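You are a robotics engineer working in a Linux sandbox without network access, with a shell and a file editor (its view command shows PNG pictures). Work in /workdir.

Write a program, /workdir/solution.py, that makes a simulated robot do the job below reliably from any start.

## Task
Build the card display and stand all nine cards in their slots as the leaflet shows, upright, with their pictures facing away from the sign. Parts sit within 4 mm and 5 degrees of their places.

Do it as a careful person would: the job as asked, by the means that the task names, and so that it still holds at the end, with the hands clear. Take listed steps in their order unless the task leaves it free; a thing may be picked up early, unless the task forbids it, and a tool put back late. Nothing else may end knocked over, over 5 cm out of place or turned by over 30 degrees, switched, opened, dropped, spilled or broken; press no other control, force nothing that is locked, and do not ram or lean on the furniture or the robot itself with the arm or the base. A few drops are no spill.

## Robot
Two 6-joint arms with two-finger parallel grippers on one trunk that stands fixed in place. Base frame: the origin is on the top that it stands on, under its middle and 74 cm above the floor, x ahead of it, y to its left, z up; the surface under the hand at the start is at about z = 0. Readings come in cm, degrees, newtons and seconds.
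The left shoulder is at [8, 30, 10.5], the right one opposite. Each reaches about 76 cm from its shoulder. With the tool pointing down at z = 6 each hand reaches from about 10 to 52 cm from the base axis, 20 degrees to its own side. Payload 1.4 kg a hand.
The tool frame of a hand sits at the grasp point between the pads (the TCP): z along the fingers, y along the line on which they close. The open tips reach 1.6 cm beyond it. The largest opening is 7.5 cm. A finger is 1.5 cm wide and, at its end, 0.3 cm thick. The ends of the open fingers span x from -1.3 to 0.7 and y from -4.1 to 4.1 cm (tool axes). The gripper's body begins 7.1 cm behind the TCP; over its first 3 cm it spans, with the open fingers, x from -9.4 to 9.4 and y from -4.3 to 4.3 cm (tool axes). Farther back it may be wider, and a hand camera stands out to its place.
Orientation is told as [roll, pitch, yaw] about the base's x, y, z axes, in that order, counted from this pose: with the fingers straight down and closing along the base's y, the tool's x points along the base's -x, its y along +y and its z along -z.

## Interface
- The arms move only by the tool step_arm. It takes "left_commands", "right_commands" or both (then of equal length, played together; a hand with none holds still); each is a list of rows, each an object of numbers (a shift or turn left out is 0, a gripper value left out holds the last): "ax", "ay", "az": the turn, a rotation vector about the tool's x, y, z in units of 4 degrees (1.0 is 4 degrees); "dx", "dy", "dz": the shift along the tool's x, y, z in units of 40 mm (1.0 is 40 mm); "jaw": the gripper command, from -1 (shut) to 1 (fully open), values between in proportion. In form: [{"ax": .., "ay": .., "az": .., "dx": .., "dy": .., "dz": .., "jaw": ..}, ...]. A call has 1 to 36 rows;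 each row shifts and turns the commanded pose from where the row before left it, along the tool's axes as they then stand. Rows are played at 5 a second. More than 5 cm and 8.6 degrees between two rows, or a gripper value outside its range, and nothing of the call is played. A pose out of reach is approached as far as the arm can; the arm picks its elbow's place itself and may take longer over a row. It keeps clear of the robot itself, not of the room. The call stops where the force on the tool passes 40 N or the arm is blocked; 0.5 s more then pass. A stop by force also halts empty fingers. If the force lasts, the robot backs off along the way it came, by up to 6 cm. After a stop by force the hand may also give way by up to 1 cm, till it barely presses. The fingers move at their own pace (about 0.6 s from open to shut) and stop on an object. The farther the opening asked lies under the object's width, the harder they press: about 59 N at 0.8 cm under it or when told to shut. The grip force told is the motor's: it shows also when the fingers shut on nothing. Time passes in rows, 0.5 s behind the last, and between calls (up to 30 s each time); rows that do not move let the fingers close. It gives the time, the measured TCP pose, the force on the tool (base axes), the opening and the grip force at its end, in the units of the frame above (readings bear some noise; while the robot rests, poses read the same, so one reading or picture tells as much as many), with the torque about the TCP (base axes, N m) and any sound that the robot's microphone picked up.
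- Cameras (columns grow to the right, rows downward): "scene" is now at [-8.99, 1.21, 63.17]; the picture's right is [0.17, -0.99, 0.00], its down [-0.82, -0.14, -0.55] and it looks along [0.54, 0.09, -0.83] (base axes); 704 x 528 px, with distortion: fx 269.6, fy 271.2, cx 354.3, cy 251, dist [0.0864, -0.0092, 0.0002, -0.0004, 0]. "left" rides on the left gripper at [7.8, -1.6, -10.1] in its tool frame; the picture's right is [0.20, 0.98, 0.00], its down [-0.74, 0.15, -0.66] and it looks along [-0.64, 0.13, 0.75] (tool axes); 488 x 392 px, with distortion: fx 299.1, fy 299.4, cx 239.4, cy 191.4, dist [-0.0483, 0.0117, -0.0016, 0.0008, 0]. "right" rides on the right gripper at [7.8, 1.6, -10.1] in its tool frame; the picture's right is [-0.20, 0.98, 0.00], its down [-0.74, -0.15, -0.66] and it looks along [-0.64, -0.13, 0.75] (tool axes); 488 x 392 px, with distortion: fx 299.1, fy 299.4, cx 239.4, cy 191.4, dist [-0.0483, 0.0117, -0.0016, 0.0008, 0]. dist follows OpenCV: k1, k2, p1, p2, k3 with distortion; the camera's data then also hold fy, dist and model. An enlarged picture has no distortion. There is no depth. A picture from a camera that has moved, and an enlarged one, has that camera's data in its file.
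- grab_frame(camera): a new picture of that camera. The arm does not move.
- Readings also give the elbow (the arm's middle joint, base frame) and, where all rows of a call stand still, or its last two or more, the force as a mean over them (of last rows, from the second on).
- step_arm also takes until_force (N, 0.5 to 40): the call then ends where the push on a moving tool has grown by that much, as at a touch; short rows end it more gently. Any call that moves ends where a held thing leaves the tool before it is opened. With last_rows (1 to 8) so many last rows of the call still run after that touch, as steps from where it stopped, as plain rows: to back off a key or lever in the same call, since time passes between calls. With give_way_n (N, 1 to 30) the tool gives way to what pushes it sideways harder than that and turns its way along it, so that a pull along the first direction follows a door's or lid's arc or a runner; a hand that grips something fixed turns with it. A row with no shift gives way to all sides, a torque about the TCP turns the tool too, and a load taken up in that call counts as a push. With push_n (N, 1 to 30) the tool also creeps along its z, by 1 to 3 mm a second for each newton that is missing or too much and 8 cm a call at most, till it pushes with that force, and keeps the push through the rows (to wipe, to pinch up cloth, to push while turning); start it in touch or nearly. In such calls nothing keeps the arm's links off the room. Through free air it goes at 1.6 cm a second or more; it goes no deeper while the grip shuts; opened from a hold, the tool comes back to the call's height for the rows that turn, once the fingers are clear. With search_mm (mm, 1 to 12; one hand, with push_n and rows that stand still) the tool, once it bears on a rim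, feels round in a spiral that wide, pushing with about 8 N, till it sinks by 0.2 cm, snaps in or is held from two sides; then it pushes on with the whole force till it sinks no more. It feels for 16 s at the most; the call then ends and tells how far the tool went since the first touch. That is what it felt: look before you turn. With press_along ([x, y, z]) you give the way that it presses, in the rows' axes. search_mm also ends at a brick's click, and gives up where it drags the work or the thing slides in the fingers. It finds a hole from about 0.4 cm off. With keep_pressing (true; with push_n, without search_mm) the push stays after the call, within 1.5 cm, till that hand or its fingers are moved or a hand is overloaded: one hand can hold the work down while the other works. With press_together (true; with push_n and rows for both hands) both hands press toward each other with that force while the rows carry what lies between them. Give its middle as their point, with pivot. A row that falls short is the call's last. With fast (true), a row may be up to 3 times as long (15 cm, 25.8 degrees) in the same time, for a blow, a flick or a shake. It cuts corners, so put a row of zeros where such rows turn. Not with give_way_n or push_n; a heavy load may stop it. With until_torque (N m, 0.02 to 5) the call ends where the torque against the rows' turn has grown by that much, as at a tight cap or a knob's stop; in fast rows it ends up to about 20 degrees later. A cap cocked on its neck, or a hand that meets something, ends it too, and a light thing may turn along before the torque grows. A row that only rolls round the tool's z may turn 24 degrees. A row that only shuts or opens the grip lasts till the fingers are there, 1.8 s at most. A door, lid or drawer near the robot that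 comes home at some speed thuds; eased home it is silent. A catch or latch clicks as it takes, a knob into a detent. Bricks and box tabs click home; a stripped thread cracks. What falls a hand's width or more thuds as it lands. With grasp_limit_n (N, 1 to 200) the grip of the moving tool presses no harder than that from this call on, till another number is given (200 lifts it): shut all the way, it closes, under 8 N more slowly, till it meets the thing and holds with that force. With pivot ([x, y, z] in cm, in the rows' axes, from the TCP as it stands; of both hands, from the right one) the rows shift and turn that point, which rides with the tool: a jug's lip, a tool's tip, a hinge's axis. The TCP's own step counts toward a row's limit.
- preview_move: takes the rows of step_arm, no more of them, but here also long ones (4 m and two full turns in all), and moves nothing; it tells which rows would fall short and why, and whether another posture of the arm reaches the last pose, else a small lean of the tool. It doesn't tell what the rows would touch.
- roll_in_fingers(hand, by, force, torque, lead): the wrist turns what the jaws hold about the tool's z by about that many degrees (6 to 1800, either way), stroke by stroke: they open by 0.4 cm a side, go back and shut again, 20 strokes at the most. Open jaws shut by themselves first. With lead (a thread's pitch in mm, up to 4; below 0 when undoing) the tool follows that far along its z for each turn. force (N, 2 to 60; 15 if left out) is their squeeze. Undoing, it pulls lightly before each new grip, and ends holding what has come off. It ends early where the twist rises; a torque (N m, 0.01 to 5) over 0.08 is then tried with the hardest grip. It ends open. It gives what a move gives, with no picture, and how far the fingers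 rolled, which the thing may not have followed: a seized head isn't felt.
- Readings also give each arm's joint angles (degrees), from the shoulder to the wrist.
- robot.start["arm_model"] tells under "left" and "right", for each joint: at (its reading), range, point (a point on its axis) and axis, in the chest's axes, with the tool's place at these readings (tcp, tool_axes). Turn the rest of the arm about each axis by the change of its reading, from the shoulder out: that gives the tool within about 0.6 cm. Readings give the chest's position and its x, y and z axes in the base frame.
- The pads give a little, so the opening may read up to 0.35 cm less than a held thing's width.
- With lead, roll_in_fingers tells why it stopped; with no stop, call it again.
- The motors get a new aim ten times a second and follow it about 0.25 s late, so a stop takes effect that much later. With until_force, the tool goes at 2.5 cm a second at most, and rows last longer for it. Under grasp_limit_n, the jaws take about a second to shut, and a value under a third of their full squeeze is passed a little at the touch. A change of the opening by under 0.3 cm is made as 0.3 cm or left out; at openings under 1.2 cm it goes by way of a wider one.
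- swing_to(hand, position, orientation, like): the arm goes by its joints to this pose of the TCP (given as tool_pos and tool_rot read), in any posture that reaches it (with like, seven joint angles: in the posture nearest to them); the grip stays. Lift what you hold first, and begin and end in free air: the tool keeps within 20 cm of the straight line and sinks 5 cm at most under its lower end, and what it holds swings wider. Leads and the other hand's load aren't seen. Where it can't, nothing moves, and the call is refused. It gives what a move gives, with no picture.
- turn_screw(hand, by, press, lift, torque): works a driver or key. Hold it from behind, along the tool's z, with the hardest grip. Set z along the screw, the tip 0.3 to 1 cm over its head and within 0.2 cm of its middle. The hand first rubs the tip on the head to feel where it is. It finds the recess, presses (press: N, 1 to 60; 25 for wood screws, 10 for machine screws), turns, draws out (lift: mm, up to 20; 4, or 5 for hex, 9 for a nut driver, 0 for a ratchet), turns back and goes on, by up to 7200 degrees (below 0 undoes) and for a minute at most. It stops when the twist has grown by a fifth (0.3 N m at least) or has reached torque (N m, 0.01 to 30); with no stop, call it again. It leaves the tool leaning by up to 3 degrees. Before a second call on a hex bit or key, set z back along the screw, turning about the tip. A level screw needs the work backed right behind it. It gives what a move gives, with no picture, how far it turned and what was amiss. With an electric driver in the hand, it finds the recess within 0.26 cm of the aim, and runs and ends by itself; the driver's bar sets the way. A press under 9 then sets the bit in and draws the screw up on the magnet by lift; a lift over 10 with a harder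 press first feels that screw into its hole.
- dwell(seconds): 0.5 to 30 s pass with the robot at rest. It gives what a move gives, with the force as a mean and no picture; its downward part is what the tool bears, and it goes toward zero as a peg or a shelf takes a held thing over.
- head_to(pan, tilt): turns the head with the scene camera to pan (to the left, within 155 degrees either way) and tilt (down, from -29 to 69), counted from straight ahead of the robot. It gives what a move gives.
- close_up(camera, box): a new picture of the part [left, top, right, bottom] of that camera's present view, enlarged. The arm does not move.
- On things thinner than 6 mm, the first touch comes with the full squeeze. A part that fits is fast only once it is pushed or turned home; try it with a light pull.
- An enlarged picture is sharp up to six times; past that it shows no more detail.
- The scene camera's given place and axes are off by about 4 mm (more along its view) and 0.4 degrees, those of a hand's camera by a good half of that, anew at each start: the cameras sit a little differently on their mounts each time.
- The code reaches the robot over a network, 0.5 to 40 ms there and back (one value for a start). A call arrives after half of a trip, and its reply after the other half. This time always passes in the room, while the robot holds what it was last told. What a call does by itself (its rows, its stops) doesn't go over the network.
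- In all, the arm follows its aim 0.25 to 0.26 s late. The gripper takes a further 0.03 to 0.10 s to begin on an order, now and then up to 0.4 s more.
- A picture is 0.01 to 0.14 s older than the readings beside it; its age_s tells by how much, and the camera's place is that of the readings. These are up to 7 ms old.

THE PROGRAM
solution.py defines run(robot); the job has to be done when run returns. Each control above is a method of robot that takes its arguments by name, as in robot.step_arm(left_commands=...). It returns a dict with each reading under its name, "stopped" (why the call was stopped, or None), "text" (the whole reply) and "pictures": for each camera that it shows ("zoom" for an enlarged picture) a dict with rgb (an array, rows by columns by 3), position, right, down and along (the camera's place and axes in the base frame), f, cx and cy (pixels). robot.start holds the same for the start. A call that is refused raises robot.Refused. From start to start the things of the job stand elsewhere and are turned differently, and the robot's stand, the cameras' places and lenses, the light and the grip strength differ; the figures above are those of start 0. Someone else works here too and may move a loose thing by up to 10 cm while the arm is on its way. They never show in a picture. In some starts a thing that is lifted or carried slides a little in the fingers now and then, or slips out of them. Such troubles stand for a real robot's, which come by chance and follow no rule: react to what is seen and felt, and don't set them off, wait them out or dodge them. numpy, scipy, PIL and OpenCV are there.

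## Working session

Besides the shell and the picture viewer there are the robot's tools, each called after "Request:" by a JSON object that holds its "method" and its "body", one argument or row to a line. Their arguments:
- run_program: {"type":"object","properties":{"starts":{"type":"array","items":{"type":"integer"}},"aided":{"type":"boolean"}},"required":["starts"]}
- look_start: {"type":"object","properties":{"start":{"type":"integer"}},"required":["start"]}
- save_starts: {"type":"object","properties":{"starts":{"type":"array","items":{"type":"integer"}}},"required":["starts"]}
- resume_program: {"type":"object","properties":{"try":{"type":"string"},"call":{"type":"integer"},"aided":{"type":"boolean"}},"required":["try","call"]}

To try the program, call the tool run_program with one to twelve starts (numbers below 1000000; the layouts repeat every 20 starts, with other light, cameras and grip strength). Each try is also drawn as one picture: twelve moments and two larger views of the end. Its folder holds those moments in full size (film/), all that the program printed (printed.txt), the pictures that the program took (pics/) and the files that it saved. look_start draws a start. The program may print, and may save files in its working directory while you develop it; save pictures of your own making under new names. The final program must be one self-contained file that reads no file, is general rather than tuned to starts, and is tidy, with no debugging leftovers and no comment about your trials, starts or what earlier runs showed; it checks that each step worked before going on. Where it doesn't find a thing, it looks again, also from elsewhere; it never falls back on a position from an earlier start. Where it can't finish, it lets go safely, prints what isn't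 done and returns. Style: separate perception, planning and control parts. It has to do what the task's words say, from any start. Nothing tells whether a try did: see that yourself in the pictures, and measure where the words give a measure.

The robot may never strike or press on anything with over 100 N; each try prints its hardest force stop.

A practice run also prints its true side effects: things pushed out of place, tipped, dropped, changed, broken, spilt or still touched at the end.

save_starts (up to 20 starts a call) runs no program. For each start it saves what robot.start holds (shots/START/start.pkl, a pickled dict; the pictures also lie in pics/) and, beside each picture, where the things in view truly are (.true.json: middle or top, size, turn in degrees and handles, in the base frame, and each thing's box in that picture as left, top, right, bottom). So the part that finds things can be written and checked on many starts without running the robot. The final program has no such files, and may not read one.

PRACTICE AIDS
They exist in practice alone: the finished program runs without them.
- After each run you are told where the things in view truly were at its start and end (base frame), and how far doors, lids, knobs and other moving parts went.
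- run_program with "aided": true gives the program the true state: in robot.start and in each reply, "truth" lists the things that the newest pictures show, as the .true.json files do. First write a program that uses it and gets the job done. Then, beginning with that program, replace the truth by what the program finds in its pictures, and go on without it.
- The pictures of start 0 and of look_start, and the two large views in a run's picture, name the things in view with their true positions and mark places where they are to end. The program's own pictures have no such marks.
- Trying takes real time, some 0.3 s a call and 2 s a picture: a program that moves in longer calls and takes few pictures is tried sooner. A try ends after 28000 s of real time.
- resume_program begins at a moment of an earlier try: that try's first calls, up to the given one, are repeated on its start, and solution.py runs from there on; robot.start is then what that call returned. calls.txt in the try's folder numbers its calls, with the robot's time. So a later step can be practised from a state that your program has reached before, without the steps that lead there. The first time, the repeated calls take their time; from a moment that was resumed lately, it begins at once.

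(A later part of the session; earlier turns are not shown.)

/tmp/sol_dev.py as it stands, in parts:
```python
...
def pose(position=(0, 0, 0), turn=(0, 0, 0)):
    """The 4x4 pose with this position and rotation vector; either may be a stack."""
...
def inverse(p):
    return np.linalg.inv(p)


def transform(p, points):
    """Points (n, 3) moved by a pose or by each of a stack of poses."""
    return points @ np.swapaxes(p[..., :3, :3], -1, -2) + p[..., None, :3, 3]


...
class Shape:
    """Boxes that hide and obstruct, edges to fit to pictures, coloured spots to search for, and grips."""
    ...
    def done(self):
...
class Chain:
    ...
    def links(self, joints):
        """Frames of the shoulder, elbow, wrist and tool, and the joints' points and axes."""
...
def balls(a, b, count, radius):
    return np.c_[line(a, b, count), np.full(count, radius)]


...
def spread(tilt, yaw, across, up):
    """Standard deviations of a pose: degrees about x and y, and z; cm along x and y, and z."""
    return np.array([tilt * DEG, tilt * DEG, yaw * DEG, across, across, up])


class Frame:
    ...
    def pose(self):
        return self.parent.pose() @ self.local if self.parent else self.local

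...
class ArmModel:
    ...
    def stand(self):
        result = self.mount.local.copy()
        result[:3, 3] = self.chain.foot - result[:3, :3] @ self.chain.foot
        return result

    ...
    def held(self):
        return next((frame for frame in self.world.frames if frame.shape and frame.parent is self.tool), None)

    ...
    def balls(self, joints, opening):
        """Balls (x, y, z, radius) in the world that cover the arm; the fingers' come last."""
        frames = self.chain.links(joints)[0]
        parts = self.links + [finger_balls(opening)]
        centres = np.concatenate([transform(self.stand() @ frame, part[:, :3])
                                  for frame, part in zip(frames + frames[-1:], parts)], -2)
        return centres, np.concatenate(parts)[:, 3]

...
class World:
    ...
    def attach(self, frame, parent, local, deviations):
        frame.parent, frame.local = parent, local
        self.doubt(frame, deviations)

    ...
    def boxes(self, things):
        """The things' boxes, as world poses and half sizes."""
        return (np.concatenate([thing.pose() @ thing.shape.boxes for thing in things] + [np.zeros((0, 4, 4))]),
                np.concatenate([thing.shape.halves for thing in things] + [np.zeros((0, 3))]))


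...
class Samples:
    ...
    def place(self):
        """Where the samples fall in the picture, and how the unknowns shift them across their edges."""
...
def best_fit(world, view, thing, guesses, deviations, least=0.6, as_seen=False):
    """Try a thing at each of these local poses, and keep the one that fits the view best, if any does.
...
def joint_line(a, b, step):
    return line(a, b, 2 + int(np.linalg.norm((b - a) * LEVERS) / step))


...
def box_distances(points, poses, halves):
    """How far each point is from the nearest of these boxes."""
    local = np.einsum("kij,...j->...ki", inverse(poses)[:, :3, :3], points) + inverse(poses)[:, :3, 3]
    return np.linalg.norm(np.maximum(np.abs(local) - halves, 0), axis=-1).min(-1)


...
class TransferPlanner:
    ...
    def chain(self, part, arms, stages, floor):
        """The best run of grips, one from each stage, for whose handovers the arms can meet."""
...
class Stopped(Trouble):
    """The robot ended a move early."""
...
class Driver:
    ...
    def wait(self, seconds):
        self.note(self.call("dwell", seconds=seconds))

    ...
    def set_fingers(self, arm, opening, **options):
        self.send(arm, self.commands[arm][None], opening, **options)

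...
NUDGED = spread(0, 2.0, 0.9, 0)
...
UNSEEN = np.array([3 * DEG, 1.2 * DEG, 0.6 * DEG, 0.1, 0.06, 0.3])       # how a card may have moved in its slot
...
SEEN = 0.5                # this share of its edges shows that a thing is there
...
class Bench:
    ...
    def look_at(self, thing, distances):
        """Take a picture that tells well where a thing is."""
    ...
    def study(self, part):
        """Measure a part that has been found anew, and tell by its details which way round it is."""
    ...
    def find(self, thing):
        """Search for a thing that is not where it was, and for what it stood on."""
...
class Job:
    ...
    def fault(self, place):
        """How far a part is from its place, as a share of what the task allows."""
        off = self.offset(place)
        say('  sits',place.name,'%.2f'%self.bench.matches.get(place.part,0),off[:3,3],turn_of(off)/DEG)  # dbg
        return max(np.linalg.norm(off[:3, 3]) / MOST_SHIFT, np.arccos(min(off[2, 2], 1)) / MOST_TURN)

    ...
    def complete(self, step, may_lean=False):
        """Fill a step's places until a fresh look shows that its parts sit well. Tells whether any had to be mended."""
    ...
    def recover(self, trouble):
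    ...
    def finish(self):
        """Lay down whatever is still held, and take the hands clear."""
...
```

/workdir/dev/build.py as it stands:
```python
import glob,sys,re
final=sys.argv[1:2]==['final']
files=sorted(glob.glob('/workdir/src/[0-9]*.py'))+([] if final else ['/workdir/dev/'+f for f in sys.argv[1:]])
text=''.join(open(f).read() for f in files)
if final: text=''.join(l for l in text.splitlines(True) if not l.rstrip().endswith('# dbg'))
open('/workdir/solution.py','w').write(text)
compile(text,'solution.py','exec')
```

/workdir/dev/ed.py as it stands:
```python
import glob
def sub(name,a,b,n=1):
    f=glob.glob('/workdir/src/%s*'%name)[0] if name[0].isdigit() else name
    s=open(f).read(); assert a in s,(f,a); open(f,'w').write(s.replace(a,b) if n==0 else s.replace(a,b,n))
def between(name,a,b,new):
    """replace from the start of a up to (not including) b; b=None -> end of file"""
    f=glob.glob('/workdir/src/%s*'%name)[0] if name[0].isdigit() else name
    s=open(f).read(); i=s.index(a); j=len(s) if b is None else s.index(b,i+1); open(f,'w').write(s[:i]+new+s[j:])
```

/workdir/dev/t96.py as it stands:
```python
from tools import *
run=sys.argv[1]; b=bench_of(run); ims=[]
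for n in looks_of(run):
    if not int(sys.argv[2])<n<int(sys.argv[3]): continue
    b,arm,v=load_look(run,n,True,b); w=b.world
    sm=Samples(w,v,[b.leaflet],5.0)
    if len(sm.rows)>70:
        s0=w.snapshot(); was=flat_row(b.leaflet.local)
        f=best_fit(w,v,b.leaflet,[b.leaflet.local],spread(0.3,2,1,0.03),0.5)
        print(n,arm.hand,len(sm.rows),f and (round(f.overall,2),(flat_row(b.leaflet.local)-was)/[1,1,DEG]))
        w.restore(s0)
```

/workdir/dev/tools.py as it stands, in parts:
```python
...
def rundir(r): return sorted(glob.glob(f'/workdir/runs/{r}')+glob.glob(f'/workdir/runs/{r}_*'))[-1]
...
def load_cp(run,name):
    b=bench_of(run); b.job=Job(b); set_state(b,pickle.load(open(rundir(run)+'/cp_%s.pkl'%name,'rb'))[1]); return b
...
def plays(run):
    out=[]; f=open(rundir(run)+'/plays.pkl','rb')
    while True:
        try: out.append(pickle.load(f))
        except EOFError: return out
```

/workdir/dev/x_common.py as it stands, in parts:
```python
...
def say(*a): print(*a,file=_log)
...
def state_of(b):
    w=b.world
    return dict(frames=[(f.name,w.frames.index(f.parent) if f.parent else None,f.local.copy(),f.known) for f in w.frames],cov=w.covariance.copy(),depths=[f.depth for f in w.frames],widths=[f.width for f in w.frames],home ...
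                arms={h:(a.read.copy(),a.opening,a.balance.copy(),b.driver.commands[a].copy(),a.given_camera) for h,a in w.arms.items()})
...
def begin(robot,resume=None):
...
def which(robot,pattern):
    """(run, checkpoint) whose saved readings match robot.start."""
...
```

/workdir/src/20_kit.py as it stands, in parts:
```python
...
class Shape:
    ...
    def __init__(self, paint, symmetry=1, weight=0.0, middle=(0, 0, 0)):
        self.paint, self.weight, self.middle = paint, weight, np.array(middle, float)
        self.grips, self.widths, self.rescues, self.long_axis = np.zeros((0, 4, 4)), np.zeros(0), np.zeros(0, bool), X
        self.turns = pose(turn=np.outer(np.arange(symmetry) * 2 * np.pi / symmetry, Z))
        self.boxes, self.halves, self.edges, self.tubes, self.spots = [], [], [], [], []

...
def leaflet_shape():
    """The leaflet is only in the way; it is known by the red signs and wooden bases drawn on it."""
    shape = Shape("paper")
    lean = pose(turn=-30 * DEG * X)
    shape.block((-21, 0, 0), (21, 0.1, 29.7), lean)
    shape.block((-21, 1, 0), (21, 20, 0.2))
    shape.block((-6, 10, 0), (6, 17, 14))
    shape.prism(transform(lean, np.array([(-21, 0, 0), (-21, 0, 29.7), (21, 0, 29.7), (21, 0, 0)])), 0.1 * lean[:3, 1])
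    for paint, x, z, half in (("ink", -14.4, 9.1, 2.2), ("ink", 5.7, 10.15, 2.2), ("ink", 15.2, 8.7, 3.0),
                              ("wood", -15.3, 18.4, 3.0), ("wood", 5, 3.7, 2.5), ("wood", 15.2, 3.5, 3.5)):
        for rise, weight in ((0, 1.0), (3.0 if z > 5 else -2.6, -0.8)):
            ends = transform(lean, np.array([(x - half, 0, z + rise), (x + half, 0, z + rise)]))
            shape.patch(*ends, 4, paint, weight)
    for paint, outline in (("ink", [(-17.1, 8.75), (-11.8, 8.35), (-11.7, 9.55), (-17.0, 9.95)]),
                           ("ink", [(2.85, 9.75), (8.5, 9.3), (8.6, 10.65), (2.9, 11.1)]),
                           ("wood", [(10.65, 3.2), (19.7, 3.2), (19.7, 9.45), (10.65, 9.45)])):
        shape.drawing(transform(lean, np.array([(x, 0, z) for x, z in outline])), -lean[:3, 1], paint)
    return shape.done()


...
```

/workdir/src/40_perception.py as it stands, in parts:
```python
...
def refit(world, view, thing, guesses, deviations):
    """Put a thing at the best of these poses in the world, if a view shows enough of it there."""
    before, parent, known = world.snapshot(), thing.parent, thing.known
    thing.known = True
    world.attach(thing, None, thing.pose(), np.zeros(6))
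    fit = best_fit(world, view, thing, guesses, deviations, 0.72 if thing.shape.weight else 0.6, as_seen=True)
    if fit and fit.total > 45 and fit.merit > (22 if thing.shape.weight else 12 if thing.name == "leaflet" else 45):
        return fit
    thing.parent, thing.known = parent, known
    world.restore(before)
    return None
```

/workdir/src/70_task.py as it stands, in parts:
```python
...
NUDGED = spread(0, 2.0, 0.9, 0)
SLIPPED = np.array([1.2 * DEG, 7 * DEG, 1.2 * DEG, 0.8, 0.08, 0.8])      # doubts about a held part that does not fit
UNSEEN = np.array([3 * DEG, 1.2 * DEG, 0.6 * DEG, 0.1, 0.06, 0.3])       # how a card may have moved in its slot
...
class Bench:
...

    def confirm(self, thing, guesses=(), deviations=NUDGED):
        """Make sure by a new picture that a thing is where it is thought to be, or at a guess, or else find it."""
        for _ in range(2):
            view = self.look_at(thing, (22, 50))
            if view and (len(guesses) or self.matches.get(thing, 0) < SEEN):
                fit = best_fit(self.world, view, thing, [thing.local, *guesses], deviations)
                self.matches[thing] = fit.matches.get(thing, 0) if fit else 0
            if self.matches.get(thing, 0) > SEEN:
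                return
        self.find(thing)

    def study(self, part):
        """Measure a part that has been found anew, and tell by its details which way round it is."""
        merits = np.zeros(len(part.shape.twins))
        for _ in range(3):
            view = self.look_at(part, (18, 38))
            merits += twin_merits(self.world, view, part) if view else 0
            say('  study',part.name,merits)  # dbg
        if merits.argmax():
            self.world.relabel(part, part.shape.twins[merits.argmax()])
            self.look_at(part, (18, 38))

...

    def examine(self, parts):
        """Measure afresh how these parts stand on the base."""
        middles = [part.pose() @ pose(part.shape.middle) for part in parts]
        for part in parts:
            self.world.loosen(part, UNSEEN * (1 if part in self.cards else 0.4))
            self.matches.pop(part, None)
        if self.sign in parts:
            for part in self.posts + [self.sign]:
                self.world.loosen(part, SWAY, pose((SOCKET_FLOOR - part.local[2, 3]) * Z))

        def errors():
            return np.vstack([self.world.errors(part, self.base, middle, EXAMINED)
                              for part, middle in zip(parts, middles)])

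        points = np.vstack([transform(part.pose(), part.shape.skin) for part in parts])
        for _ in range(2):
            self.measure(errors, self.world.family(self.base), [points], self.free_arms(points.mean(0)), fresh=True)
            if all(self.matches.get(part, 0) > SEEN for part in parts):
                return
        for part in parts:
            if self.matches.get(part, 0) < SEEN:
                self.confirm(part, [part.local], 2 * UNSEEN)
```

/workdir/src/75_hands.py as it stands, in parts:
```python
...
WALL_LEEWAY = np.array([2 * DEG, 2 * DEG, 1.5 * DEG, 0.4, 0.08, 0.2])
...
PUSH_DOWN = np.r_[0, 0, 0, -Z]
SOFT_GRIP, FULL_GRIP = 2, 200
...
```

View /workdir/view/a.png

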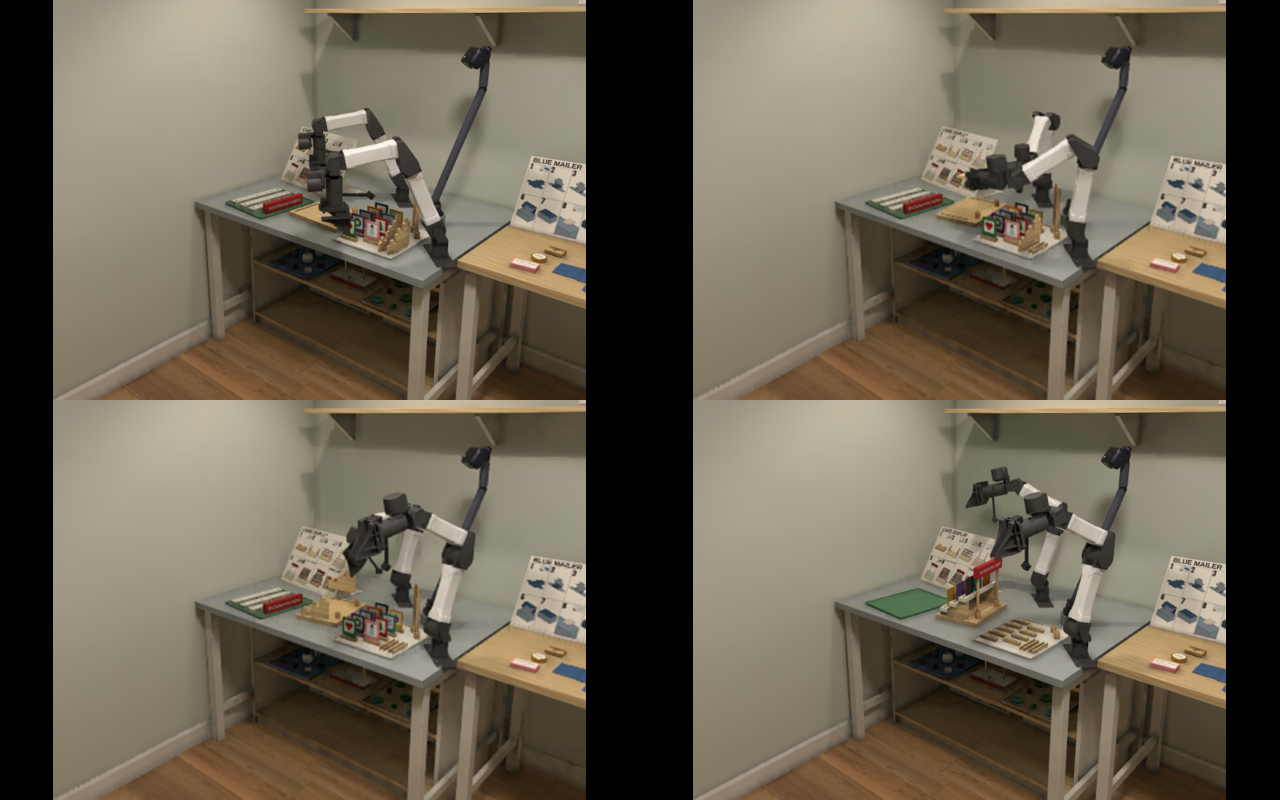

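```bash
cd /workdir/dev; python3 t96.py 051_start110 130 430 | cut -c1-100; cat > t103.py <<'EOF'
from tools import *
# misses of J2 at the ends of moves near the leaflet, over all runs
for run in sorted(glob.glob('/workdir/runs/05[01]_start*')):
    run=os.path.basename(run); b=load_cp(run,[os.path.basename(f)[3:-4] for f in glob.glob(rundir(run)+'/cp_set_base*')][-1]); w=b.world; out=[]
    cps=sorted(glob.glob(rundir(run)+'/cp_fill*.pkl'),key=lambda f:int(f.split('fill')[-1][:-4]))
    b=load_cp(run,os.path.basename(cps[4])[3:-4]); w=b.world
    rows=[]
    for p in plays(run):
        if p['hand']!='right' or not 'follow' in p['by'] and not 'glide' in p['by']: continue
        c,r=b.right.balls(p['q'],4.); d=box_distances(c,*w.boxes([b.leaflet]))-r
        if d.min()<1.3: rows.append((d.min(),d.argmin(),(p['c'][-1]-p['lead']-p['q'])[1],p['n']))
    if rows:
        R=np.array(rows); k=R[:,2].argmax(); print(run,len(R),'min gap %.1f'%R[:,0].min(),'worst J2',R[k],'n>1.2:',(R[:,2]>1.2).sum())
EOF
python3 t103.py
```

```text
216 right 106 (np.float64(0.91), array([0.34, 0.12, 0.38]))
219 left 102 (np.float64(0.88), array([ 0.23,  0.52, -0.09]))
246 left 120 (np.float64(0.86), array([ 0.25,  0.53, -0.17]))
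254 left 76 (np.float64(0.98), array([0.1 , 0.85, 0.38]))
256 right 83 (np.float64(0.79), array([ 0.24, -0.07, -0.07]))
300 left 84 (np.float64(0.97), array([ 0.38,  1.45, -0.27]))
388 left 109 (np.float64(0.9), array([ 0.66, -0.75,  1.1 ]))
050_start61 3 min gap 0.9 worst J2 [  0.9   6.    0.9 339. ] n>1.2: 0
050_start72 4 min gap -0.0 worst J2 [  1.22  46.    -0.8  393.  ] n>1.2: 0
050_start76 3 min gap 0.3 worst J2 [  0.27  45.     0.2  366.  ] n>1.2: 0
050_start77 1 min gap 1.2 worst J2 [  1.2  45.   -0.1 403. ] n>1.2: 0
050_start79 9 min gap 0.9 worst J2 [  1.29   6.     1.78 365.  ] n>1.2: 1
050_start80 9 min gap -0.3 worst J2 [  1.06   3.     0.24 413.  ] n>1.2: 0
050_start82 6 min gap -0.3 worst J2 [ -0.32  56.     0.32 367.  ] n>1.2: 0
050_start87 7 min gap -0.1 worst J2 [  1.     3.     0.24 350.  ] n>1.2: 0
050_start88 10 min gap 0.0 worst J2 [  1.13  45.     1.18 333.  ] n>1.2: 0
051_start100 5 min gap -0.1 worst J2 [ -0.12  46.    -0.25 398.  ] n>1.2: 0
051_start101 3 min gap 0.4 worst J2 [  1.15  45.     2.33 272.  ] n>1.2: 1
051_start102 4 min gap -0.2 worst J2 [ -0.23  48.     0.67 342.  ] n>1.2: 0
051_start107 8 min gap -0.2 worst J2 [  0.51  45.     0.76 342.  ] n>1.2: 0
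051_start108 4 min gap -0.1 worst J2 [  1.13  46.    -0.3  244.  ] n>1.2: 0
051_start109 3 min gap 1.1 worst J2 [  1.14   4.     0.9  332.  ] n>1.2: 0
051_start110 1 min gap 0.9 worst J2 [  0.93   6.     2.25 302.  ] n>1.2: 1
```

```bash
cd /workdir/dev; python3 t96.py 050_start79 200 470 | cut -c1-100; cat > t104.py <<'EOF'
from tools import *
for run in sorted(glob.glob('/workdir/runs/05[01]_start*')+glob.glob('/workdir/runs/048_start*')):
    run=os.path.basename(run)
    cps=sorted(glob.glob(rundir(run)+'/cp_fill*.pkl'),key=lambda f:int(f.split('fill')[-1][:-4]))
    if len(cps)<5: continue
    b=load_cp(run,os.path.basename(cps[4])[3:-4]); w=b.world; a=b.right; rows=[]
    L=b.leaflet.pose()@b.leaflet.shape.boxes[0]; pts=transform(L,np.array([(x,0,z) for x in np.linspace(-21,21,85) for z in np.linspace(-14.85,14.85,60)]))
    for p in plays(run):
        if p['hand']!='right' or not 'follow' in p['by'] and not 'glide' in p['by']: continue
        c,r=a.balls(p['q'],4.); d=(box_distances(c,*w.boxes([b.leaflet]))-r)[:8]
        if d.min()<1.7:
            F=a.stand()@a.chain.links(p['q'])[0][1]; q=transform(inverse(F),pts); k=np.linalg.norm(q,axis=1).argmin()
            rows.append((p['n'],d.min(),d.argmin(),(p['c'][-1]-p['lead']-p['q'])[1],*q[k],p['by'][:6]=='follow'))
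    if rows:
        R=np.array(rows); ks=sorted({R[:,1].argmin(),R[:,3].argmax()}); print(run,*[R[k].round(1) for k in ks])
EOF
python3 t104.py
```

```text
245 right 124 (np.float64(0.84), array([1.49, 0.78, 4.14]))
248 left 99 (np.float64(0.67), array([ 0.36, -0.05,  0.53]))
284 right 112 None
292 left 114 (np.float64(0.77), array([0.25, 0.92, 0.27]))
364 left 86 (np.float64(0.97), array([0.39, 1.13, 0.42]))
048_start61 [371.    1.1   6.    0.1   3.2  -5.1  -0.6   1. ] [375.    1.1   6.    0.2   3.3  -5.1   0.2   0. ]
048_start65 [379.    1.7   3.    2.2  -2.3  -7.5  -5.    1. ] [382.    1.2   3.    0.5  -0.7  -7.3  -5.3   0. ]
048_start69 [431.    1.3   4.    1.1  -3.4  -5.6  -4.    1. ] [434.    1.2   4.    0.5  -1.9  -5.4  -5.1   0. ]
048_start70 [267.    1.1   6.    2.6   1.   -5.6  -2.3   1. ]
048_start71 [345.    1.5   6.    0.1   0.5  -5.7  -3.3   0. ]
048_start73 [334.    1.5   6.    1.    2.8  -5.7  -1.7   1. ] [337.    1.4   6.    0.9   3.   -5.7  -0.8   0. ]
048_start75 [333.    1.3   6.    0.4   1.3  -5.8  -2.3   0. ]
050_start61 [339.    0.9   6.    0.9   2.4  -5.3  -1.1   0. ] [367.    1.4   6.    1.1   3.5  -5.3  -0.7   1. ]
050_start72 [401.    1.7   6.    0.1   0.8  -6.3  -2.3   1. ]
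050_start76 [349.    1.5   6.    1.8   2.9  -5.6  -1.7   1. ] [352.    0.8   6.   -0.6   2.7  -5.1  -0.7   0. ]
050_start79 [365.    1.3   6.    1.8  -0.1  -5.9  -2.4   1. ] [368.    0.9   6.    0.4   0.1  -5.6  -2.1   0. ]
050_start80 [413.    1.1   3.    0.2  -3.4  -6.9  -5.1   1. ]
050_start87 [291.    1.5   4.    1.1  -1.9  -6.   -4.1   1. ] [353.    1.    3.   -0.2  -1.4  -5.9  -4.6   0. ]
050_start88 [372.    1.7   4.    2.1  -2.5  -6.1  -4.2   1. ] [385.    0.9   4.   -0.    0.8  -4.9  -4.    0. ]
051_start100 [488.    1.6   3.   -0.   -2.7  -7.5  -5.1   0. ] [489.    1.7   3.    0.5  -1.7  -7.5  -5.5   0. ]
051_start101 [279.    0.4   6.    0.6   2.5  -4.7  -0.7   0. ]
051_start102 [351.    1.6   2.    0.2   1.2  -8.8  -5.1   0. ]
051_start107 [339.    1.6   3.    1.   -2.7  -6.4  -4.8   1. ] [352.    1.    4.    0.   -0.4  -5.8  -4.6   0. ]
051_start108 [332.    1.5   4.    0.7  -2.8  -5.7  -4.2   1. ] [335.    1.4   4.    0.6  -1.5  -5.7  -4.8   0. ]
051_start109 [332.    1.1   4.    0.9  -3.2  -5.7  -4.4   0. ]
051_start110 [302.    0.9   6.    2.2   1.1  -5.4  -2.2   1. ]
```

```bash
cd /workdir/dev; cat > x_b.py <<'EOF'


def run(robot):
    import traceback
    b=begin(robot,which(robot,'051*')); j=b.job
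    arm=[a for a in b.world.arms.values() if a.held()][0]; part=arm.held()
    step=[s for s in j.steps if any(p.kind==part.name and not p.part for p in s)][0]
    step=[p for p in sorted(step,key=lambda p:-p.local[0,3]) if p.kind==part.name and not p.part][:1]
    b.driver.set_fingers(arm,part.width+1.0); b.driver.wait(1.0); b.driver.set_fingers(arm,0.0)
    try:
        j.recover(Stopped('dropped '+part.name))
        j.complete(step,may_lean=True)
    except Exception: say(traceback.format_exc()); print(traceback.format_exc()[-200:])
    j.finish()
    print(part.name,[(p.name,p.part and round(j.fault(p),2)) for p in step])
EOF
python3 build.py x_common.py x_b.py
```

```text
(no output)
```

Request:
{"method": "resume_program", "body": {
  "try": "051_start110",
  "call": 138
}}

```text
start 110: the program ran to its end; ended at 499 s after 81 calls; force stops 0; side effects: none; picture: runs/052_start110/film.png
truly, at the start (base frame, cm): display base middle [42.6, -9.6, 2.5], turned 130.0 degrees; stepped side middle [22.6, 22.3, 6.2], turned 135.0 degrees; sign post middle [10.3, 9.4, 10.5], turned 135.0 degrees; stepped side middle [19.7, 25.1, 6.2], turned 135.0 degrees; sign post middle [10.5, 15.6, 10.5], turned 135.0 degrees; display sign middle [61.5, -22.4, 2.8], turned -142.0 degrees; card shelf middle [73.4, -37.5, 1.3], turned -142.0 degrees; red tree card middle [24.7, 15.1, 5.0], turned 135.0 degrees; blue star card middle [29.1, 7.0, 5.0], turned 135.0 degrees; yellow bauble card middle [17.1, 7.5, 5.0], turned 135.0 degrees; card shelf middle [69.3, -32.3, 1.3], turned -142.0 degrees; green heart card middle [36.7, 14.6, 5.0], turned 135.0 degrees; pink snowman card middle [28.6, 18.9, 5.0], turned 135.0 degrees; purple wreath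 card middle [32.9, 10.8, 5.0], turned 135.0 degrees; card shelf middle [65.2, -27.1, 1.3], turned -142.0 degrees; orange gift card middle [25.2, 3.2, 5.0], turned 135.0 degrees
truly, at the end (base frame, cm): display base middle [40.3, -15.3, 2.5], turned 54.0 degrees; stepped side middle [22.5, 22.3, 6.2], turned 135.0 degrees; sign post middle [10.2, 9.4, 10.5], turned 135.0 degrees; stepped side middle [48.7, -6.6, 6.3], turned 54.0 degrees; sign post middle [10.5, 15.6, 10.5], turned 135.0 degrees; display sign middle [61.5, -22.4, 2.8], turned -142.0 degrees; card shelf middle [73.4, -37.5, 1.3], turned -142.0 degrees; red tree card middle [24.7, 15.1, 5.0], turned 135.0 degrees; blue star card middle [29.1, 7.0, 5.0], turned 135.0 degrees; yellow bauble card middle [17.1, 7.5, 5.0], turned 135.0 degrees; card shelf middle [69.3, -32.3, 1.3], turned -142.0 degrees; green heart card middle [36.7, 14.6, 5.0], turned 135.0 degrees; pink snowman card middle [28.6, 19.0, 5.0], turned 135.0 degrees; purple wreath card middle [32.9, 10.8, 5.0], turned 135.0 degrees; card shelf middle [65.2, -27.1, 1.3], turned -142.0 degrees; orange gift card middle [25.2, 3.2, 5.0], turned 135.0 degrees
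side [('right side', np.float64(0.2))]
```

Request:
{"method": "resume_program", "body": {
  "try": "051_start110",
  "call": 399
}}

```text
start 110: the program ran to its end; ended at 893 s after 41 calls; force stops 0; side effects: none; picture: runs/053_start110/film.png
truly, at the start (base frame, cm): display base middle [42.6, -9.6, 2.5], turned 130.0 degrees; stepped side middle [22.6, 22.3, 6.2], turned 135.0 degrees; sign post middle [10.3, 9.4, 10.5], turned 135.0 degrees; stepped side middle [19.7, 25.1, 6.2], turned 135.0 degrees; sign post middle [10.5, 15.6, 10.5], turned 135.0 degrees; display sign middle [61.5, -22.4, 2.8], turned -142.0 degrees; card shelf middle [73.4, -37.5, 1.3], turned -142.0 degrees; red tree card middle [24.7, 15.1, 5.0], turned 135.0 degrees; blue star card middle [29.1, 7.0, 5.0], turned 135.0 degrees; yellow bauble card middle [17.1, 7.5, 5.0], turned 135.0 degrees; card shelf middle [69.3, -32.3, 1.3], turned -142.0 degrees; green heart card middle [36.7, 14.6, 5.0], turned 135.0 degrees; pink snowman card middle [28.6, 18.9, 5.0], turned 135.0 degrees; purple wreath card middle [32.9, 10.8, 5.0], turned 135.0 degrees; card shelf middle [65.2, -27.1, 1.3], turned -142.0 degrees; orange gift card middle [25.2, 3.2, 5.0], turned 135.0 degrees
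truly, at the end (base frame, cm): display base middle [40.3, -15.3, 2.5], turned 54.0 degrees; stepped side middle [34.6, -26.0, 6.3], turned 54.0 degrees; sign post middle [10.3, 9.4, 10.5], turned 133.0 degrees; stepped side middle [48.6, -6.5, 6.3], turned 54.0 degrees; sign post middle [10.5, 15.6, 10.5], turned 135.0 degrees; display sign middle [61.5, -22.4, 2.8], turned -142.0 degrees; card shelf middle [38.0, -13.6, 10.8], turned -126.0 degrees; red tree card middle [24.8, 15.1, 5.0], turned 135.0 degrees; blue star card middle [29.1, 7.0, 5.0], turned 135.0 degrees; yellow bauble card middle [17.1, 7.5, 5.0], turned 135.0 degrees; card shelf middle [41.7, -16.3, 7.8], turned -126.0 degrees; green heart card middle [36.7, 14.6, 5.0], turned 135.0 degrees; pink snowman card middle [28.6, 18.9, 5.0], turned 135.0 degrees; purple wreath card middle [32.9, 10.8, 5.0], turned 135.0 degrees; card shelf middle [45.3, -18.9, 4.8], turned -126.0 degrees; orange gift card middle [25.2, 3.2, 5.0], turned 135.0 degrees

    self.bench.find(part)
    ~~~~~~~~~~~~~~~^^^^^^
  File "solution.py", line 2529, in find
    raise Trouble(f"the {thing.name} is not to be found")
<run_path>.Trouble: the post is not to be found

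post [('right post', None)]
```

Request:
{"method": "resume_program", "body": {
  "try": "051_start110",
  "call": 546
}}

```text
start 110: the program ran to its end; ended at 1176 s after 44 calls; force stops 0; side effects: none; picture: runs/054_start110/film.png
truly, at the start (base frame, cm): display base middle [42.6, -9.6, 2.5], turned 130.0 degrees; stepped side middle [22.6, 22.3, 6.2], turned 135.0 degrees; sign post middle [10.3, 9.4, 10.5], turned 135.0 degrees; stepped side middle [19.7, 25.1, 6.2], turned 135.0 degrees; sign post middle [10.5, 15.6, 10.5], turned 135.0 degrees; display sign middle [61.5, -22.4, 2.8], turned -142.0 degrees; card shelf middle [73.4, -37.5, 1.3], turned -142.0 degrees; red tree card middle [24.7, 15.1, 5.0], turned 135.0 degrees; blue star card middle [29.1, 7.0, 5.0], turned 135.0 degrees; yellow bauble card middle [17.1, 7.5, 5.0], turned 135.0 degrees; card shelf middle [69.3, -32.3, 1.3], turned -142.0 degrees; green heart card middle [36.7, 14.6, 5.0], turned 135.0 degrees; pink snowman card middle [28.6, 18.9, 5.0], turned 135.0 degrees; purple wreath card middle [32.9, 10.8, 5.0], turned 135.0 degrees; card shelf middle [65.2, -27.1, 1.3], turned -142.0 degrees; orange gift card middle [25.2, 3.2, 5.0], turned 135.0 degrees
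truly, at the end (base frame, cm): display base middle [40.3, -15.3, 2.5], turned 54.0 degrees; stepped side middle [34.6, -26.0, 6.3], turned 54.0 degrees; sign post middle [39.1, -4.0, 12.2], turned 38.0 degrees; stepped side middle [48.6, -6.5, 6.3], turned 54.0 degrees; sign post middle [29.2, -17.8, 12.2], turned 85.0 degrees; display sign middle [34.0, -10.9, 21.9], turned 54.0 degrees; card shelf middle [38.0, -13.6, 10.8], turned -126.0 degrees; red tree card middle [24.8, 15.1, 5.0], turned 135.0 degrees; blue star card middle [29.1, 7.0, 5.0], turned 135.0 degrees; yellow bauble card middle [17.1, 7.6, 5.0], turned 135.0 degrees; card shelf middle [41.7, -16.3, 7.8], turned -126.0 degrees; green heart card middle [36.7, 14.6, 5.0], turned 135.0 degrees; pink snowman card middle [28.6, 19.0, 5.0], turned 135.0 degrees; purple wreath card middle [32.9, 10.8, 5.0], turned 135.0 degrees; card shelf middle [45.3, -18.9, 4.8], turned -126.0 degrees; orange gift card middle [25.3, 3.2, 5.0], turned 135.0 degrees
lf.bench.find(part)
    ~~~~~~~~~~~~~~~^^^^^^
  File "solution.py", line 2529, in find
    raise Trouble(f"the {thing.name} is not to be found")
<run_path>.Trouble: the yellow card is not to be found

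yellow card [('yellow card', None)]
```

```bash
cd /workdir/dev; grep -n "homes" ../src/*.py x_common.py | cut -c1-190
```

```text
../src/40_perception.py:20:        self.homes = []         # poses, each with its depth, into which it may fall back from the fingers
../src/40_perception.py:766:    guesses = [home for home, _ in part.homes] + [guess @ twin for guess in guesses[:6] for twin in shape.twins]
../src/40_perception.py:769:        part.depth = max([depth for home, depth in part.homes if np.abs(part.pose() - home).max() < 0.7], default=0.0)
../src/75_hands.py:126:        part.homes.append((part.pose(), depth))
../src/75_hands.py:171:        part.homes.append((goal, place.depth))
../src/75_hands.py:354:        bench.leaflet.homes.append((bench.leaflet.pose(), 0.0))
../src/80_job.py:52:        return held or [part for part in parts if part.homes][:1] or parts[:1 if place.kind == "shelf" else 2]
../src/80_job.py:67:        elif not bench.leaflet.homes:
x_common.py:19:    return dict(frames=[(f.name,w.frames.index(f.parent) if f.parent else None,f.local.copy(),f.known) for f in w.frames],cov=w.covariance.copy(),depths=[f.depth for f in w.fr
x_common.py:27:    for f,d in zip(w.frames,s.get('homes',[])): f.homes=d
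```

```bash
cd /workdir/dev; cat > e12.py <<'EOF'
from ed import *
sub('40','self.homes = []         # poses, each with its depth, into which it may fall back from the fingers',
 'self.homes = []         # where it was taken or has to go: each a parent, a pose on that, and a depth')
sub('40','''    guesses = [home for home, _ in part.homes] + [guess @ twin for guess in guesses[:6] for twin in shape.twins]
''','''    homes = [(parent.pose() @ local if parent else local, depth) for parent, local, depth in part.homes]
    guesses = [home for home, _ in homes] + [guess @ twin for guess in guesses[:6] for twin in shape.twins]
''')
sub('40','for home, depth in part.homes if','for home, depth in homes if')
sub('40','''    if fit and fit.total > 45 and fit.merit > (22 if thing.shape.weight else 12 if thing.name == "leaflet" else 45):
''','''    if fit and fit.merit > thing.shape.least_merit:
''')
sub('40','fit = best_fit(world, view, thing, guesses, deviations, 0.72 if thing.shape.weight else 0.6, as_seen=True)','fit = best_fit(world, view, thing, guesses, deviations, 0.72 if thing.shape.weight else 0.6, as_seen=True)')
sub('40','    if fit and fit.merit > thing.shape.least_merit:','    if fit and fit.total > min(45, 3 * thing.shape.least_merit) and fit.merit > thing.shape.least_merit:')
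sub('40','fit.total > min(45, 3 * thing.shape.least_merit) and fit.merit','fit.total > 45 and fit.merit')
sub('20','''        self.turns = pose(''','''        self.least_merit = 22 if weight else 45      # how well it has to fit a picture to count as found
        self.turns = pose(''')
sub('20','''    shape = Shape("paper")
''','''    shape = Shape("paper")
    shape.least_merit = 12
''')
sub('75','part.homes.append((part.pose(), depth))','part.homes.append((part.parent, part.local, depth))')
sub('75','part.homes.append((goal, place.depth))','part.homes.append((bench.base, inverse(bench.base.pose()) @ goal, place.depth))')
sub('75','bench.leaflet.homes.append((bench.leaflet.pose(), 0.0))','bench.leaflet.homes.append((None, bench.leaflet.local, 0.0))')
sub('75','            self.bench.find(part)','            self.bench.find_fallen(part)')
sub('75','''SEATED = spread(1.0, 0.4, 0.06, 0.25)                                      # doubts about a part in its place
''','')
sub('70','''SLIPPED =''','''SEATED = spread(1.0, 0.4, 0.06, 0.25)                                    # doubts about a part in its place
SLIPPED =''')
between('70','    def confirm(self','    def study(self','''    def sees(self, thing, guesses, deviations):
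        """Whether new pictures show a thing where it is thought to be, or at a guess."""
        for _ in range(2):
            view = self.look_at(thing, (22, 50))
            if view and (len(guesses) or self.matches.get(thing, 0) < SEEN):
                fit = best_fit(self.world, view, thing, [thing.local, *guesses], deviations)
                self.matches[thing] = fit.matches.get(thing, 0) if fit else 0
            if self.matches.get(thing, 0) > SEEN:
                return True
        return False

    def confirm(self, thing, guesses=(), deviations=NUDGED):
        if not self.sees(thing, guesses, deviations):
            self.find(thing)

''')
sub('70','''    def examine(self''','''    def find_fallen(self, part):
        """Find a part that has slipped out of the fingers; it may have dropped straight into what was under it."""
        last = part.pose()
        for holder, local, depth in part.homes:
            if holder and np.linalg.norm((holder.pose() @ local - last)[:2, 3]) < 3.0:
                self.world.attach(part, holder, local, SEATED)
                part.known, part.depth = True, depth
                if self.sees(part, (), 2 * UNSEEN):
                    say('found in holder',part.name,self.matches[part])  # dbg
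                    return
        self.world.attach(part, None, last, np.zeros(6))
        part.known = False
        self.find(part)

    def examine(self''')
sub('x_common.py','homes=[list(f.homes) for f in w.frames]','homes=[[(p and w.frames.index(p),l,d) for p,l,d in f.homes] for f in w.frames]')
sub('x_common.py','''for f,d in zip(w.frames,s.get('homes',[])): f.homes=d''','''for f,d in zip(w.frames,s.get('homes',[])):
        f.homes=[(h[0] and w.frames[h[0]],*h[1:]) if len(h)==3 else (None,*h) if not h[1] else (lambda p:(p,inverse(p.pose())@h[0],h[1]))(b.white_tray if h[0][1,3]>1 else b.base) for h in d]''')
EOF
python3 e12.py; python3 build.py x_common.py x_b.py; grep -n "least_merit" ../src/*.py | cut -c1-150
```

```text
../src/20_kit.py:29:        self.least_merit = 22 if weight else 45      # how well it has to fit a picture to count as found
../src/20_kit.py:265:    shape.least_merit = 12
../src/40_perception.py:787:    if fit and fit.total > 45 and fit.merit > thing.shape.least_merit:
```

Request:
{"method": "resume_program", "body": {
  "try": "051_start110",
  "call": 399
}}

```text
start 110: the program ran to its end; ended at 879 s after 47 calls; force stops 0; side effects: none; picture: runs/055_start110/film.png
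truly, at the start (base frame, cm): display base middle [42.6, -9.6, 2.5], turned 130.0 degrees; stepped side middle [22.6, 22.3, 6.2], turned 135.0 degrees; sign post middle [10.3, 9.4, 10.5], turned 135.0 degrees; stepped side middle [19.7, 25.1, 6.2], turned 135.0 degrees; sign post middle [10.5, 15.6, 10.5], turned 135.0 degrees; display sign middle [61.5, -22.4, 2.8], turned -142.0 degrees; card shelf middle [73.4, -37.5, 1.3], turned -142.0 degrees; red tree card middle [24.7, 15.1, 5.0], turned 135.0 degrees; blue star card middle [29.1, 7.0, 5.0], turned 135.0 degrees; yellow bauble card middle [17.1, 7.5, 5.0], turned 135.0 degrees; card shelf middle [69.3, -32.3, 1.3], turned -142.0 degrees; green heart card middle [36.7, 14.6, 5.0], turned 135.0 degrees; pink snowman card middle [28.6, 18.9, 5.0], turned 135.0 degrees; purple wreath card middle [32.9, 10.8, 5.0], turned 135.0 degrees; card shelf middle [65.2, -27.1, 1.3], turned -142.0 degrees; orange gift card middle [25.2, 3.2, 5.0], turned 135.0 degrees
truly, at the end (base frame, cm): display base middle [40.3, -15.3, 2.5], turned 54.0 degrees; stepped side middle [34.6, -26.0, 6.3], turned 54.0 degrees; sign post middle [39.1, -4.0, 12.2], turned 37.0 degrees; stepped side middle [48.6, -6.5, 6.3], turned 54.0 degrees; sign post middle [10.5, 15.6, 10.5], turned 135.0 degrees; display sign middle [61.5, -22.4, 2.8], turned -142.0 degrees; card shelf middle [38.0, -13.6, 10.8], turned -126.0 degrees; red tree card middle [24.8, 15.1, 5.0], turned 135.0 degrees; blue star card middle [29.1, 7.0, 5.0], turned 135.0 degrees; yellow bauble card middle [17.1, 7.5, 5.0], turned 135.0 degrees; card shelf middle [41.7, -16.3, 7.8], turned -126.0 degrees; green heart card middle [36.7, 14.6, 5.0], turned 135.0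 degrees; pink snowman card middle [28.6, 19.0, 5.0], turned 135.0 degrees; purple wreath card middle [32.9, 10.8, 5.0], turned 135.0 degrees; card shelf middle [45.3, -18.9, 4.8], turned -126.0 degrees; orange gift card middle [25.2, 3.2, 5.0], turned 135.0 degrees
post [('right post', np.float64(0.16))]
```

Request:
{"method": "resume_program", "body": {
  "try": "051_start110",
  "call": 546
}}

```text
start 110: the program ran to its end; ended at 1166 s after 51 calls; force stops 0; side effects: none; picture: runs/056_start110/film.png
truly, at the start (base frame, cm): display base middle [42.6, -9.6, 2.5], turned 130.0 degrees; stepped side middle [22.6, 22.3, 6.2], turned 135.0 degrees; sign post middle [10.3, 9.4, 10.5], turned 135.0 degrees; stepped side middle [19.7, 25.1, 6.2], turned 135.0 degrees; sign post middle [10.5, 15.6, 10.5], turned 135.0 degrees; display sign middle [61.5, -22.4, 2.8], turned -142.0 degrees; card shelf middle [73.4, -37.5, 1.3], turned -142.0 degrees; red tree card middle [24.7, 15.1, 5.0], turned 135.0 degrees; blue star card middle [29.1, 7.0, 5.0], turned 135.0 degrees; yellow bauble card middle [17.1, 7.5, 5.0], turned 135.0 degrees; card shelf middle [69.3, -32.3, 1.3], turned -142.0 degrees; green heart card middle [36.7, 14.6, 5.0], turned 135.0 degrees; pink snowman card middle [28.6, 18.9, 5.0], turned 135.0 degrees; purple wreath card middle [32.9, 10.8, 5.0], turned 135.0 degrees; card shelf middle [65.2, -27.1, 1.3], turned -142.0 degrees; orange gift card middle [25.2, 3.2, 5.0], turned 135.0 degrees
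truly, at the end (base frame, cm): display base middle [40.3, -15.3, 2.5], turned 54.0 degrees; stepped side middle [34.7, -26.0, 6.3], turned 54.0 degrees; sign post middle [39.1, -4.0, 12.2], turned 38.0 degrees; stepped side middle [48.6, -6.5, 6.3], turned 54.0 degrees; sign post middle [29.2, -17.8, 12.2], turned 85.0 degrees; display sign middle [34.1, -10.9, 21.9], turned 54.0 degrees; card shelf middle [38.0, -13.6, 10.8], turned -126.0 degrees; red tree card middle [24.8, 15.1, 5.0], turned 135.0 degrees; blue star card middle [29.1, 7.0, 5.0], turned 135.0 degrees; yellow bauble card middle [49.3, -12.7, 8.6], turned 54.0 degrees; card shelf middle [41.7, -16.3, 7.8], turned -126.0 degrees; green heart card middle [36.7, 14.6, 5.0], turned 135.0 degrees; pink snowman card middle [28.6, 19.0, 5.0], turned 135.0 degrees; purple wreath card middle [32.9, 10.8, 5.0], turned 135.0 degrees; card shelf middle [45.3, -18.9, 4.8], turned -126.0 degrees; orange gift card middle [25.2, 3.2, 5.0], turned 135.0 degrees
yellow card [('yellow card', np.float64(1.26))]
```

```bash
cd /workdir/dev; cat > x_b.py <<'EOF'


def run(robot):
    import traceback
    b=begin(robot,which(robot,'051*')); j=b.job
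    arm=[a for a in b.world.arms.values() if a.held()][0]; part=arm.held()
    step=[s for s in j.steps if any(p.kind==part.name and not p.part for p in s)][0]
    step=[p for p in sorted(step,key=lambda p:-p.local[0,3]) if p.kind==part.name and not p.part][:1]
    follow=b.driver.follow; done=[]
    def dropping(a,way,*r,**k):
        if a.held() and not done:
            done.append(1); pts=np.vstack([joint_line(p,q,1.0) for p,q in zip([a.joints]+list(way),way)])
            follow(a,pts[:int(len(pts)*0.3):4][1:],0.7); print('drop at',(part.pose()@pose(part.shape.middle))[:3,3])
            b.driver.set_fingers(a,part.width+1.5); b.driver.wait(1.0); b.driver.set_fingers(a,0.0)
            raise Stopped('dropped '+part.name)
        return follow(a,way,*r,**k)
    b.driver.follow=dropping
    try: j.complete(step,may_lean=True)
    except Exception: say(traceback.format_exc()); print(traceback.format_exc()[-60:])
    j.finish()
    print(part.name,[(p.name,p.part and round(j.fault(p),2)) for p in step])
EOF
python3 build.py x_common.py x_b.py
```

```text
(no output)
```

Request:
{"method": "resume_program", "body": {
  "try": "051_start110",
  "call": 399
}}

```text
start 110: the program ran to its end; ended at 902 s after 47 calls; force stops 0; side effects: none; picture: runs/057_start110/film.png
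truly, at the start (base frame, cm): display base middle [42.6, -9.6, 2.5], turned 130.0 degrees; stepped side middle [22.6, 22.3, 6.2], turned 135.0 degrees; sign post middle [10.3, 9.4, 10.5], turned 135.0 degrees; stepped side middle [19.7, 25.1, 6.2], turned 135.0 degrees; sign post middle [10.5, 15.6, 10.5], turned 135.0 degrees; display sign middle [61.5, -22.4, 2.8], turned -142.0 degrees; card shelf middle [73.4, -37.5, 1.3], turned -142.0 degrees; red tree card middle [24.7, 15.1, 5.0], turned 135.0 degrees; blue star card middle [29.1, 7.0, 5.0], turned 135.0 degrees; yellow bauble card middle [17.1, 7.5, 5.0], turned 135.0 degrees; card shelf middle [69.3, -32.3, 1.3], turned -142.0 degrees; green heart card middle [36.7, 14.6, 5.0], turned 135.0 degrees; pink snowman card middle [28.6, 18.9, 5.0], turned 135.0 degrees; purple wreath card middle [32.9, 10.8, 5.0], turned 135.0 degrees; card shelf middle [65.2, -27.1, 1.3], turned -142.0 degrees; orange gift card middle [25.2, 3.2, 5.0], turned 135.0 degrees
truly, at the end (base frame, cm): display base middle [40.3, -15.3, 2.5], turned 54.0 degrees; stepped side middle [34.6, -26.0, 6.3], turned 54.0 degrees; stepped side middle [48.6, -6.5, 6.3], turned 54.0 degrees; sign post middle [10.5, 15.6, 10.5], turned 135.0 degrees; display sign middle [61.5, -22.4, 2.8], turned -142.0 degrees; card shelf middle [38.0, -13.6, 10.8], turned -126.0 degrees; red tree card middle [24.8, 15.1, 5.0], turned 135.0 degrees; blue star card middle [29.1, 7.0, 5.0], turned 135.0 degrees; yellow bauble card middle [17.1, 7.5, 5.0], turned 135.0 degrees; card shelf middle [41.7, -16.3, 7.8], turned -126.0 degrees; green heart card middle [36.7, 14.6, 5.0], turned 135.0 degrees; pink snowman card middle [28.6, 18.9, 5.0], turned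 135.0 degrees; purple wreath card middle [32.9, 10.8, 5.0], turned 135.0 degrees; card shelf middle [45.3, -18.9, 4.8], turned -126.0 degrees; orange gift card middle [25.2, 3.2, 5.0], turned 135.0 degrees; teal snowflake card middle [20.9, 11.3, 5.0], turned 135.0 degrees
drop at [19.36 -2.35 25.48]
 be found")
<run_path>.Trouble: the post is not to be found

post [('right post', None)]
```

Request:
{"method": "resume_program", "body": {
  "try": "051_start110",
  "call": 268
}}

```text
start 110: the program ran to its end; ended at 696 s after 63 calls; force stops 0; side effects: none; picture: runs/058_start110/film.png
truly, at the start (base frame, cm): display base middle [42.6, -9.6, 2.5], turned 130.0 degrees; stepped side middle [22.6, 22.3, 6.2], turned 135.0 degrees; sign post middle [10.3, 9.4, 10.5], turned 135.0 degrees; stepped side middle [19.7, 25.1, 6.2], turned 135.0 degrees; sign post middle [10.5, 15.6, 10.5], turned 135.0 degrees; display sign middle [61.5, -22.4, 2.8], turned -142.0 degrees; card shelf middle [73.4, -37.5, 1.3], turned -142.0 degrees; red tree card middle [24.7, 15.1, 5.0], turned 135.0 degrees; blue star card middle [29.1, 7.0, 5.0], turned 135.0 degrees; yellow bauble card middle [17.1, 7.5, 5.0], turned 135.0 degrees; card shelf middle [69.3, -32.3, 1.3], turned -142.0 degrees; green heart card middle [36.7, 14.6, 5.0], turned 135.0 degrees; pink snowman card middle [28.6, 18.9, 5.0], turned 135.0 degrees; purple wreath card middle [32.9, 10.8, 5.0], turned 135.0 degrees; card shelf middle [65.2, -27.1, 1.3], turned -142.0 degrees; orange gift card middle [25.2, 3.2, 5.0], turned 135.0 degrees
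truly, at the end (base frame, cm): display base middle [40.3, -15.3, 2.5], turned 54.0 degrees; stepped side middle [34.7, -26.1, 6.3], turned 54.0 degrees; sign post middle [10.3, 9.4, 10.5], turned 135.0 degrees; stepped side middle [48.6, -6.5, 6.3], turned 54.0 degrees; sign post middle [10.5, 15.6, 10.5], turned 135.0 degrees; display sign middle [61.5, -22.4, 2.8], turned -142.0 degrees; card shelf middle [73.4, -37.5, 1.3], turned -142.0 degrees; red tree card middle [24.8, 15.1, 5.0], turned 135.0 degrees; blue star card middle [29.1, 7.0, 5.0], turned 135.0 degrees; yellow bauble card middle [17.1, 7.5, 5.0], turned 135.0 degrees; card shelf middle [69.3, -32.3, 1.3], turned -142.0 degrees; green heart card middle [36.7, 14.6, 5.0], turned 135.0 degrees; pink snowman card middle [28.6, 18.9, 5.0], turned 135.0 degrees; purple wreath card middle [32.9, 10.8, 5.0], turned 135.0 degrees; card shelf middle [63.9, -27.2, 1.3], turned -139.0 degrees; orange gift card middle [25.2, 3.2, 5.0], turned 135.0 degrees
drop at [ 61.53 -24.66  10.66]
be found")
<run_path>.Trouble: the shelf is not to be found

shelf [('front shelf', None)]
```

Request:
{"method": "resume_program", "body": {
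  "try": "051_start110",
  "call": 213
}}

```text
start 110: the program ran to its end; ended at 585 s after 74 calls; force stops 0; side effects: none; picture: runs/059_start110/film.png
truly, at the start (base frame, cm): display base middle [42.6, -9.6, 2.5], turned 130.0 degrees; stepped side middle [22.6, 22.3, 6.2], turned 135.0 degrees; sign post middle [10.3, 9.4, 10.5], turned 135.0 degrees; stepped side middle [19.7, 25.1, 6.2], turned 135.0 degrees; sign post middle [10.5, 15.6, 10.5], turned 135.0 degrees; display sign middle [61.5, -22.4, 2.8], turned -142.0 degrees; card shelf middle [73.4, -37.5, 1.3], turned -142.0 degrees; red tree card middle [24.7, 15.1, 5.0], turned 135.0 degrees; blue star card middle [29.1, 7.0, 5.0], turned 135.0 degrees; yellow bauble card middle [17.1, 7.5, 5.0], turned 135.0 degrees; card shelf middle [69.3, -32.3, 1.3], turned -142.0 degrees; green heart card middle [36.7, 14.6, 5.0], turned 135.0 degrees; pink snowman card middle [28.6, 18.9, 5.0], turned 135.0 degrees; purple wreath card middle [32.9, 10.8, 5.0], turned 135.0 degrees; card shelf middle [65.2, -27.1, 1.3], turned -142.0 degrees; orange gift card middle [25.2, 3.2, 5.0], turned 135.0 degrees
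truly, at the end (base frame, cm): display base middle [40.3, -15.3, 2.5], turned 54.0 degrees; stepped side middle [46.2, 7.0, 0.5], turned 145.0 degrees; sign post middle [10.2, 9.4, 10.5], turned 135.0 degrees; stepped side middle [48.6, -6.5, 6.3], turned 54.0 degrees; sign post middle [10.4, 15.6, 10.5], turned 135.0 degrees; display sign middle [61.5, -22.4, 2.8], turned -142.0 degrees; card shelf middle [73.4, -37.5, 1.3], turned -142.0 degrees; red tree card middle [24.6, 15.2, 5.0], turned 135.0 degrees; blue star card middle [29.0, 7.1, 5.0], turned 135.0 degrees; yellow bauble card middle [17.0, 7.6, 5.0], turned 135.0 degrees; card shelf middle [69.3, -32.3, 1.3], turned -142.0 degrees; green heart card middle [36.7, 15.1, 5.0], turned 135.0 degrees; pink snowman card middle [28.4, 19.1, 5.0], turned 135.0 degrees; purple wreath card middle [33.0, 11.3, 4.9], turned 135.0 degrees; card shelf middle [65.2, -27.1, 1.3], turned -142.0 degrees; orange gift card middle [25.2, 3.3, 5.0], turned 135.0 degrees
drop at [36.69 14.49 23.23]

<run_path>.Trouble: there is no way to bring the left side

side [('left side', None)]
```

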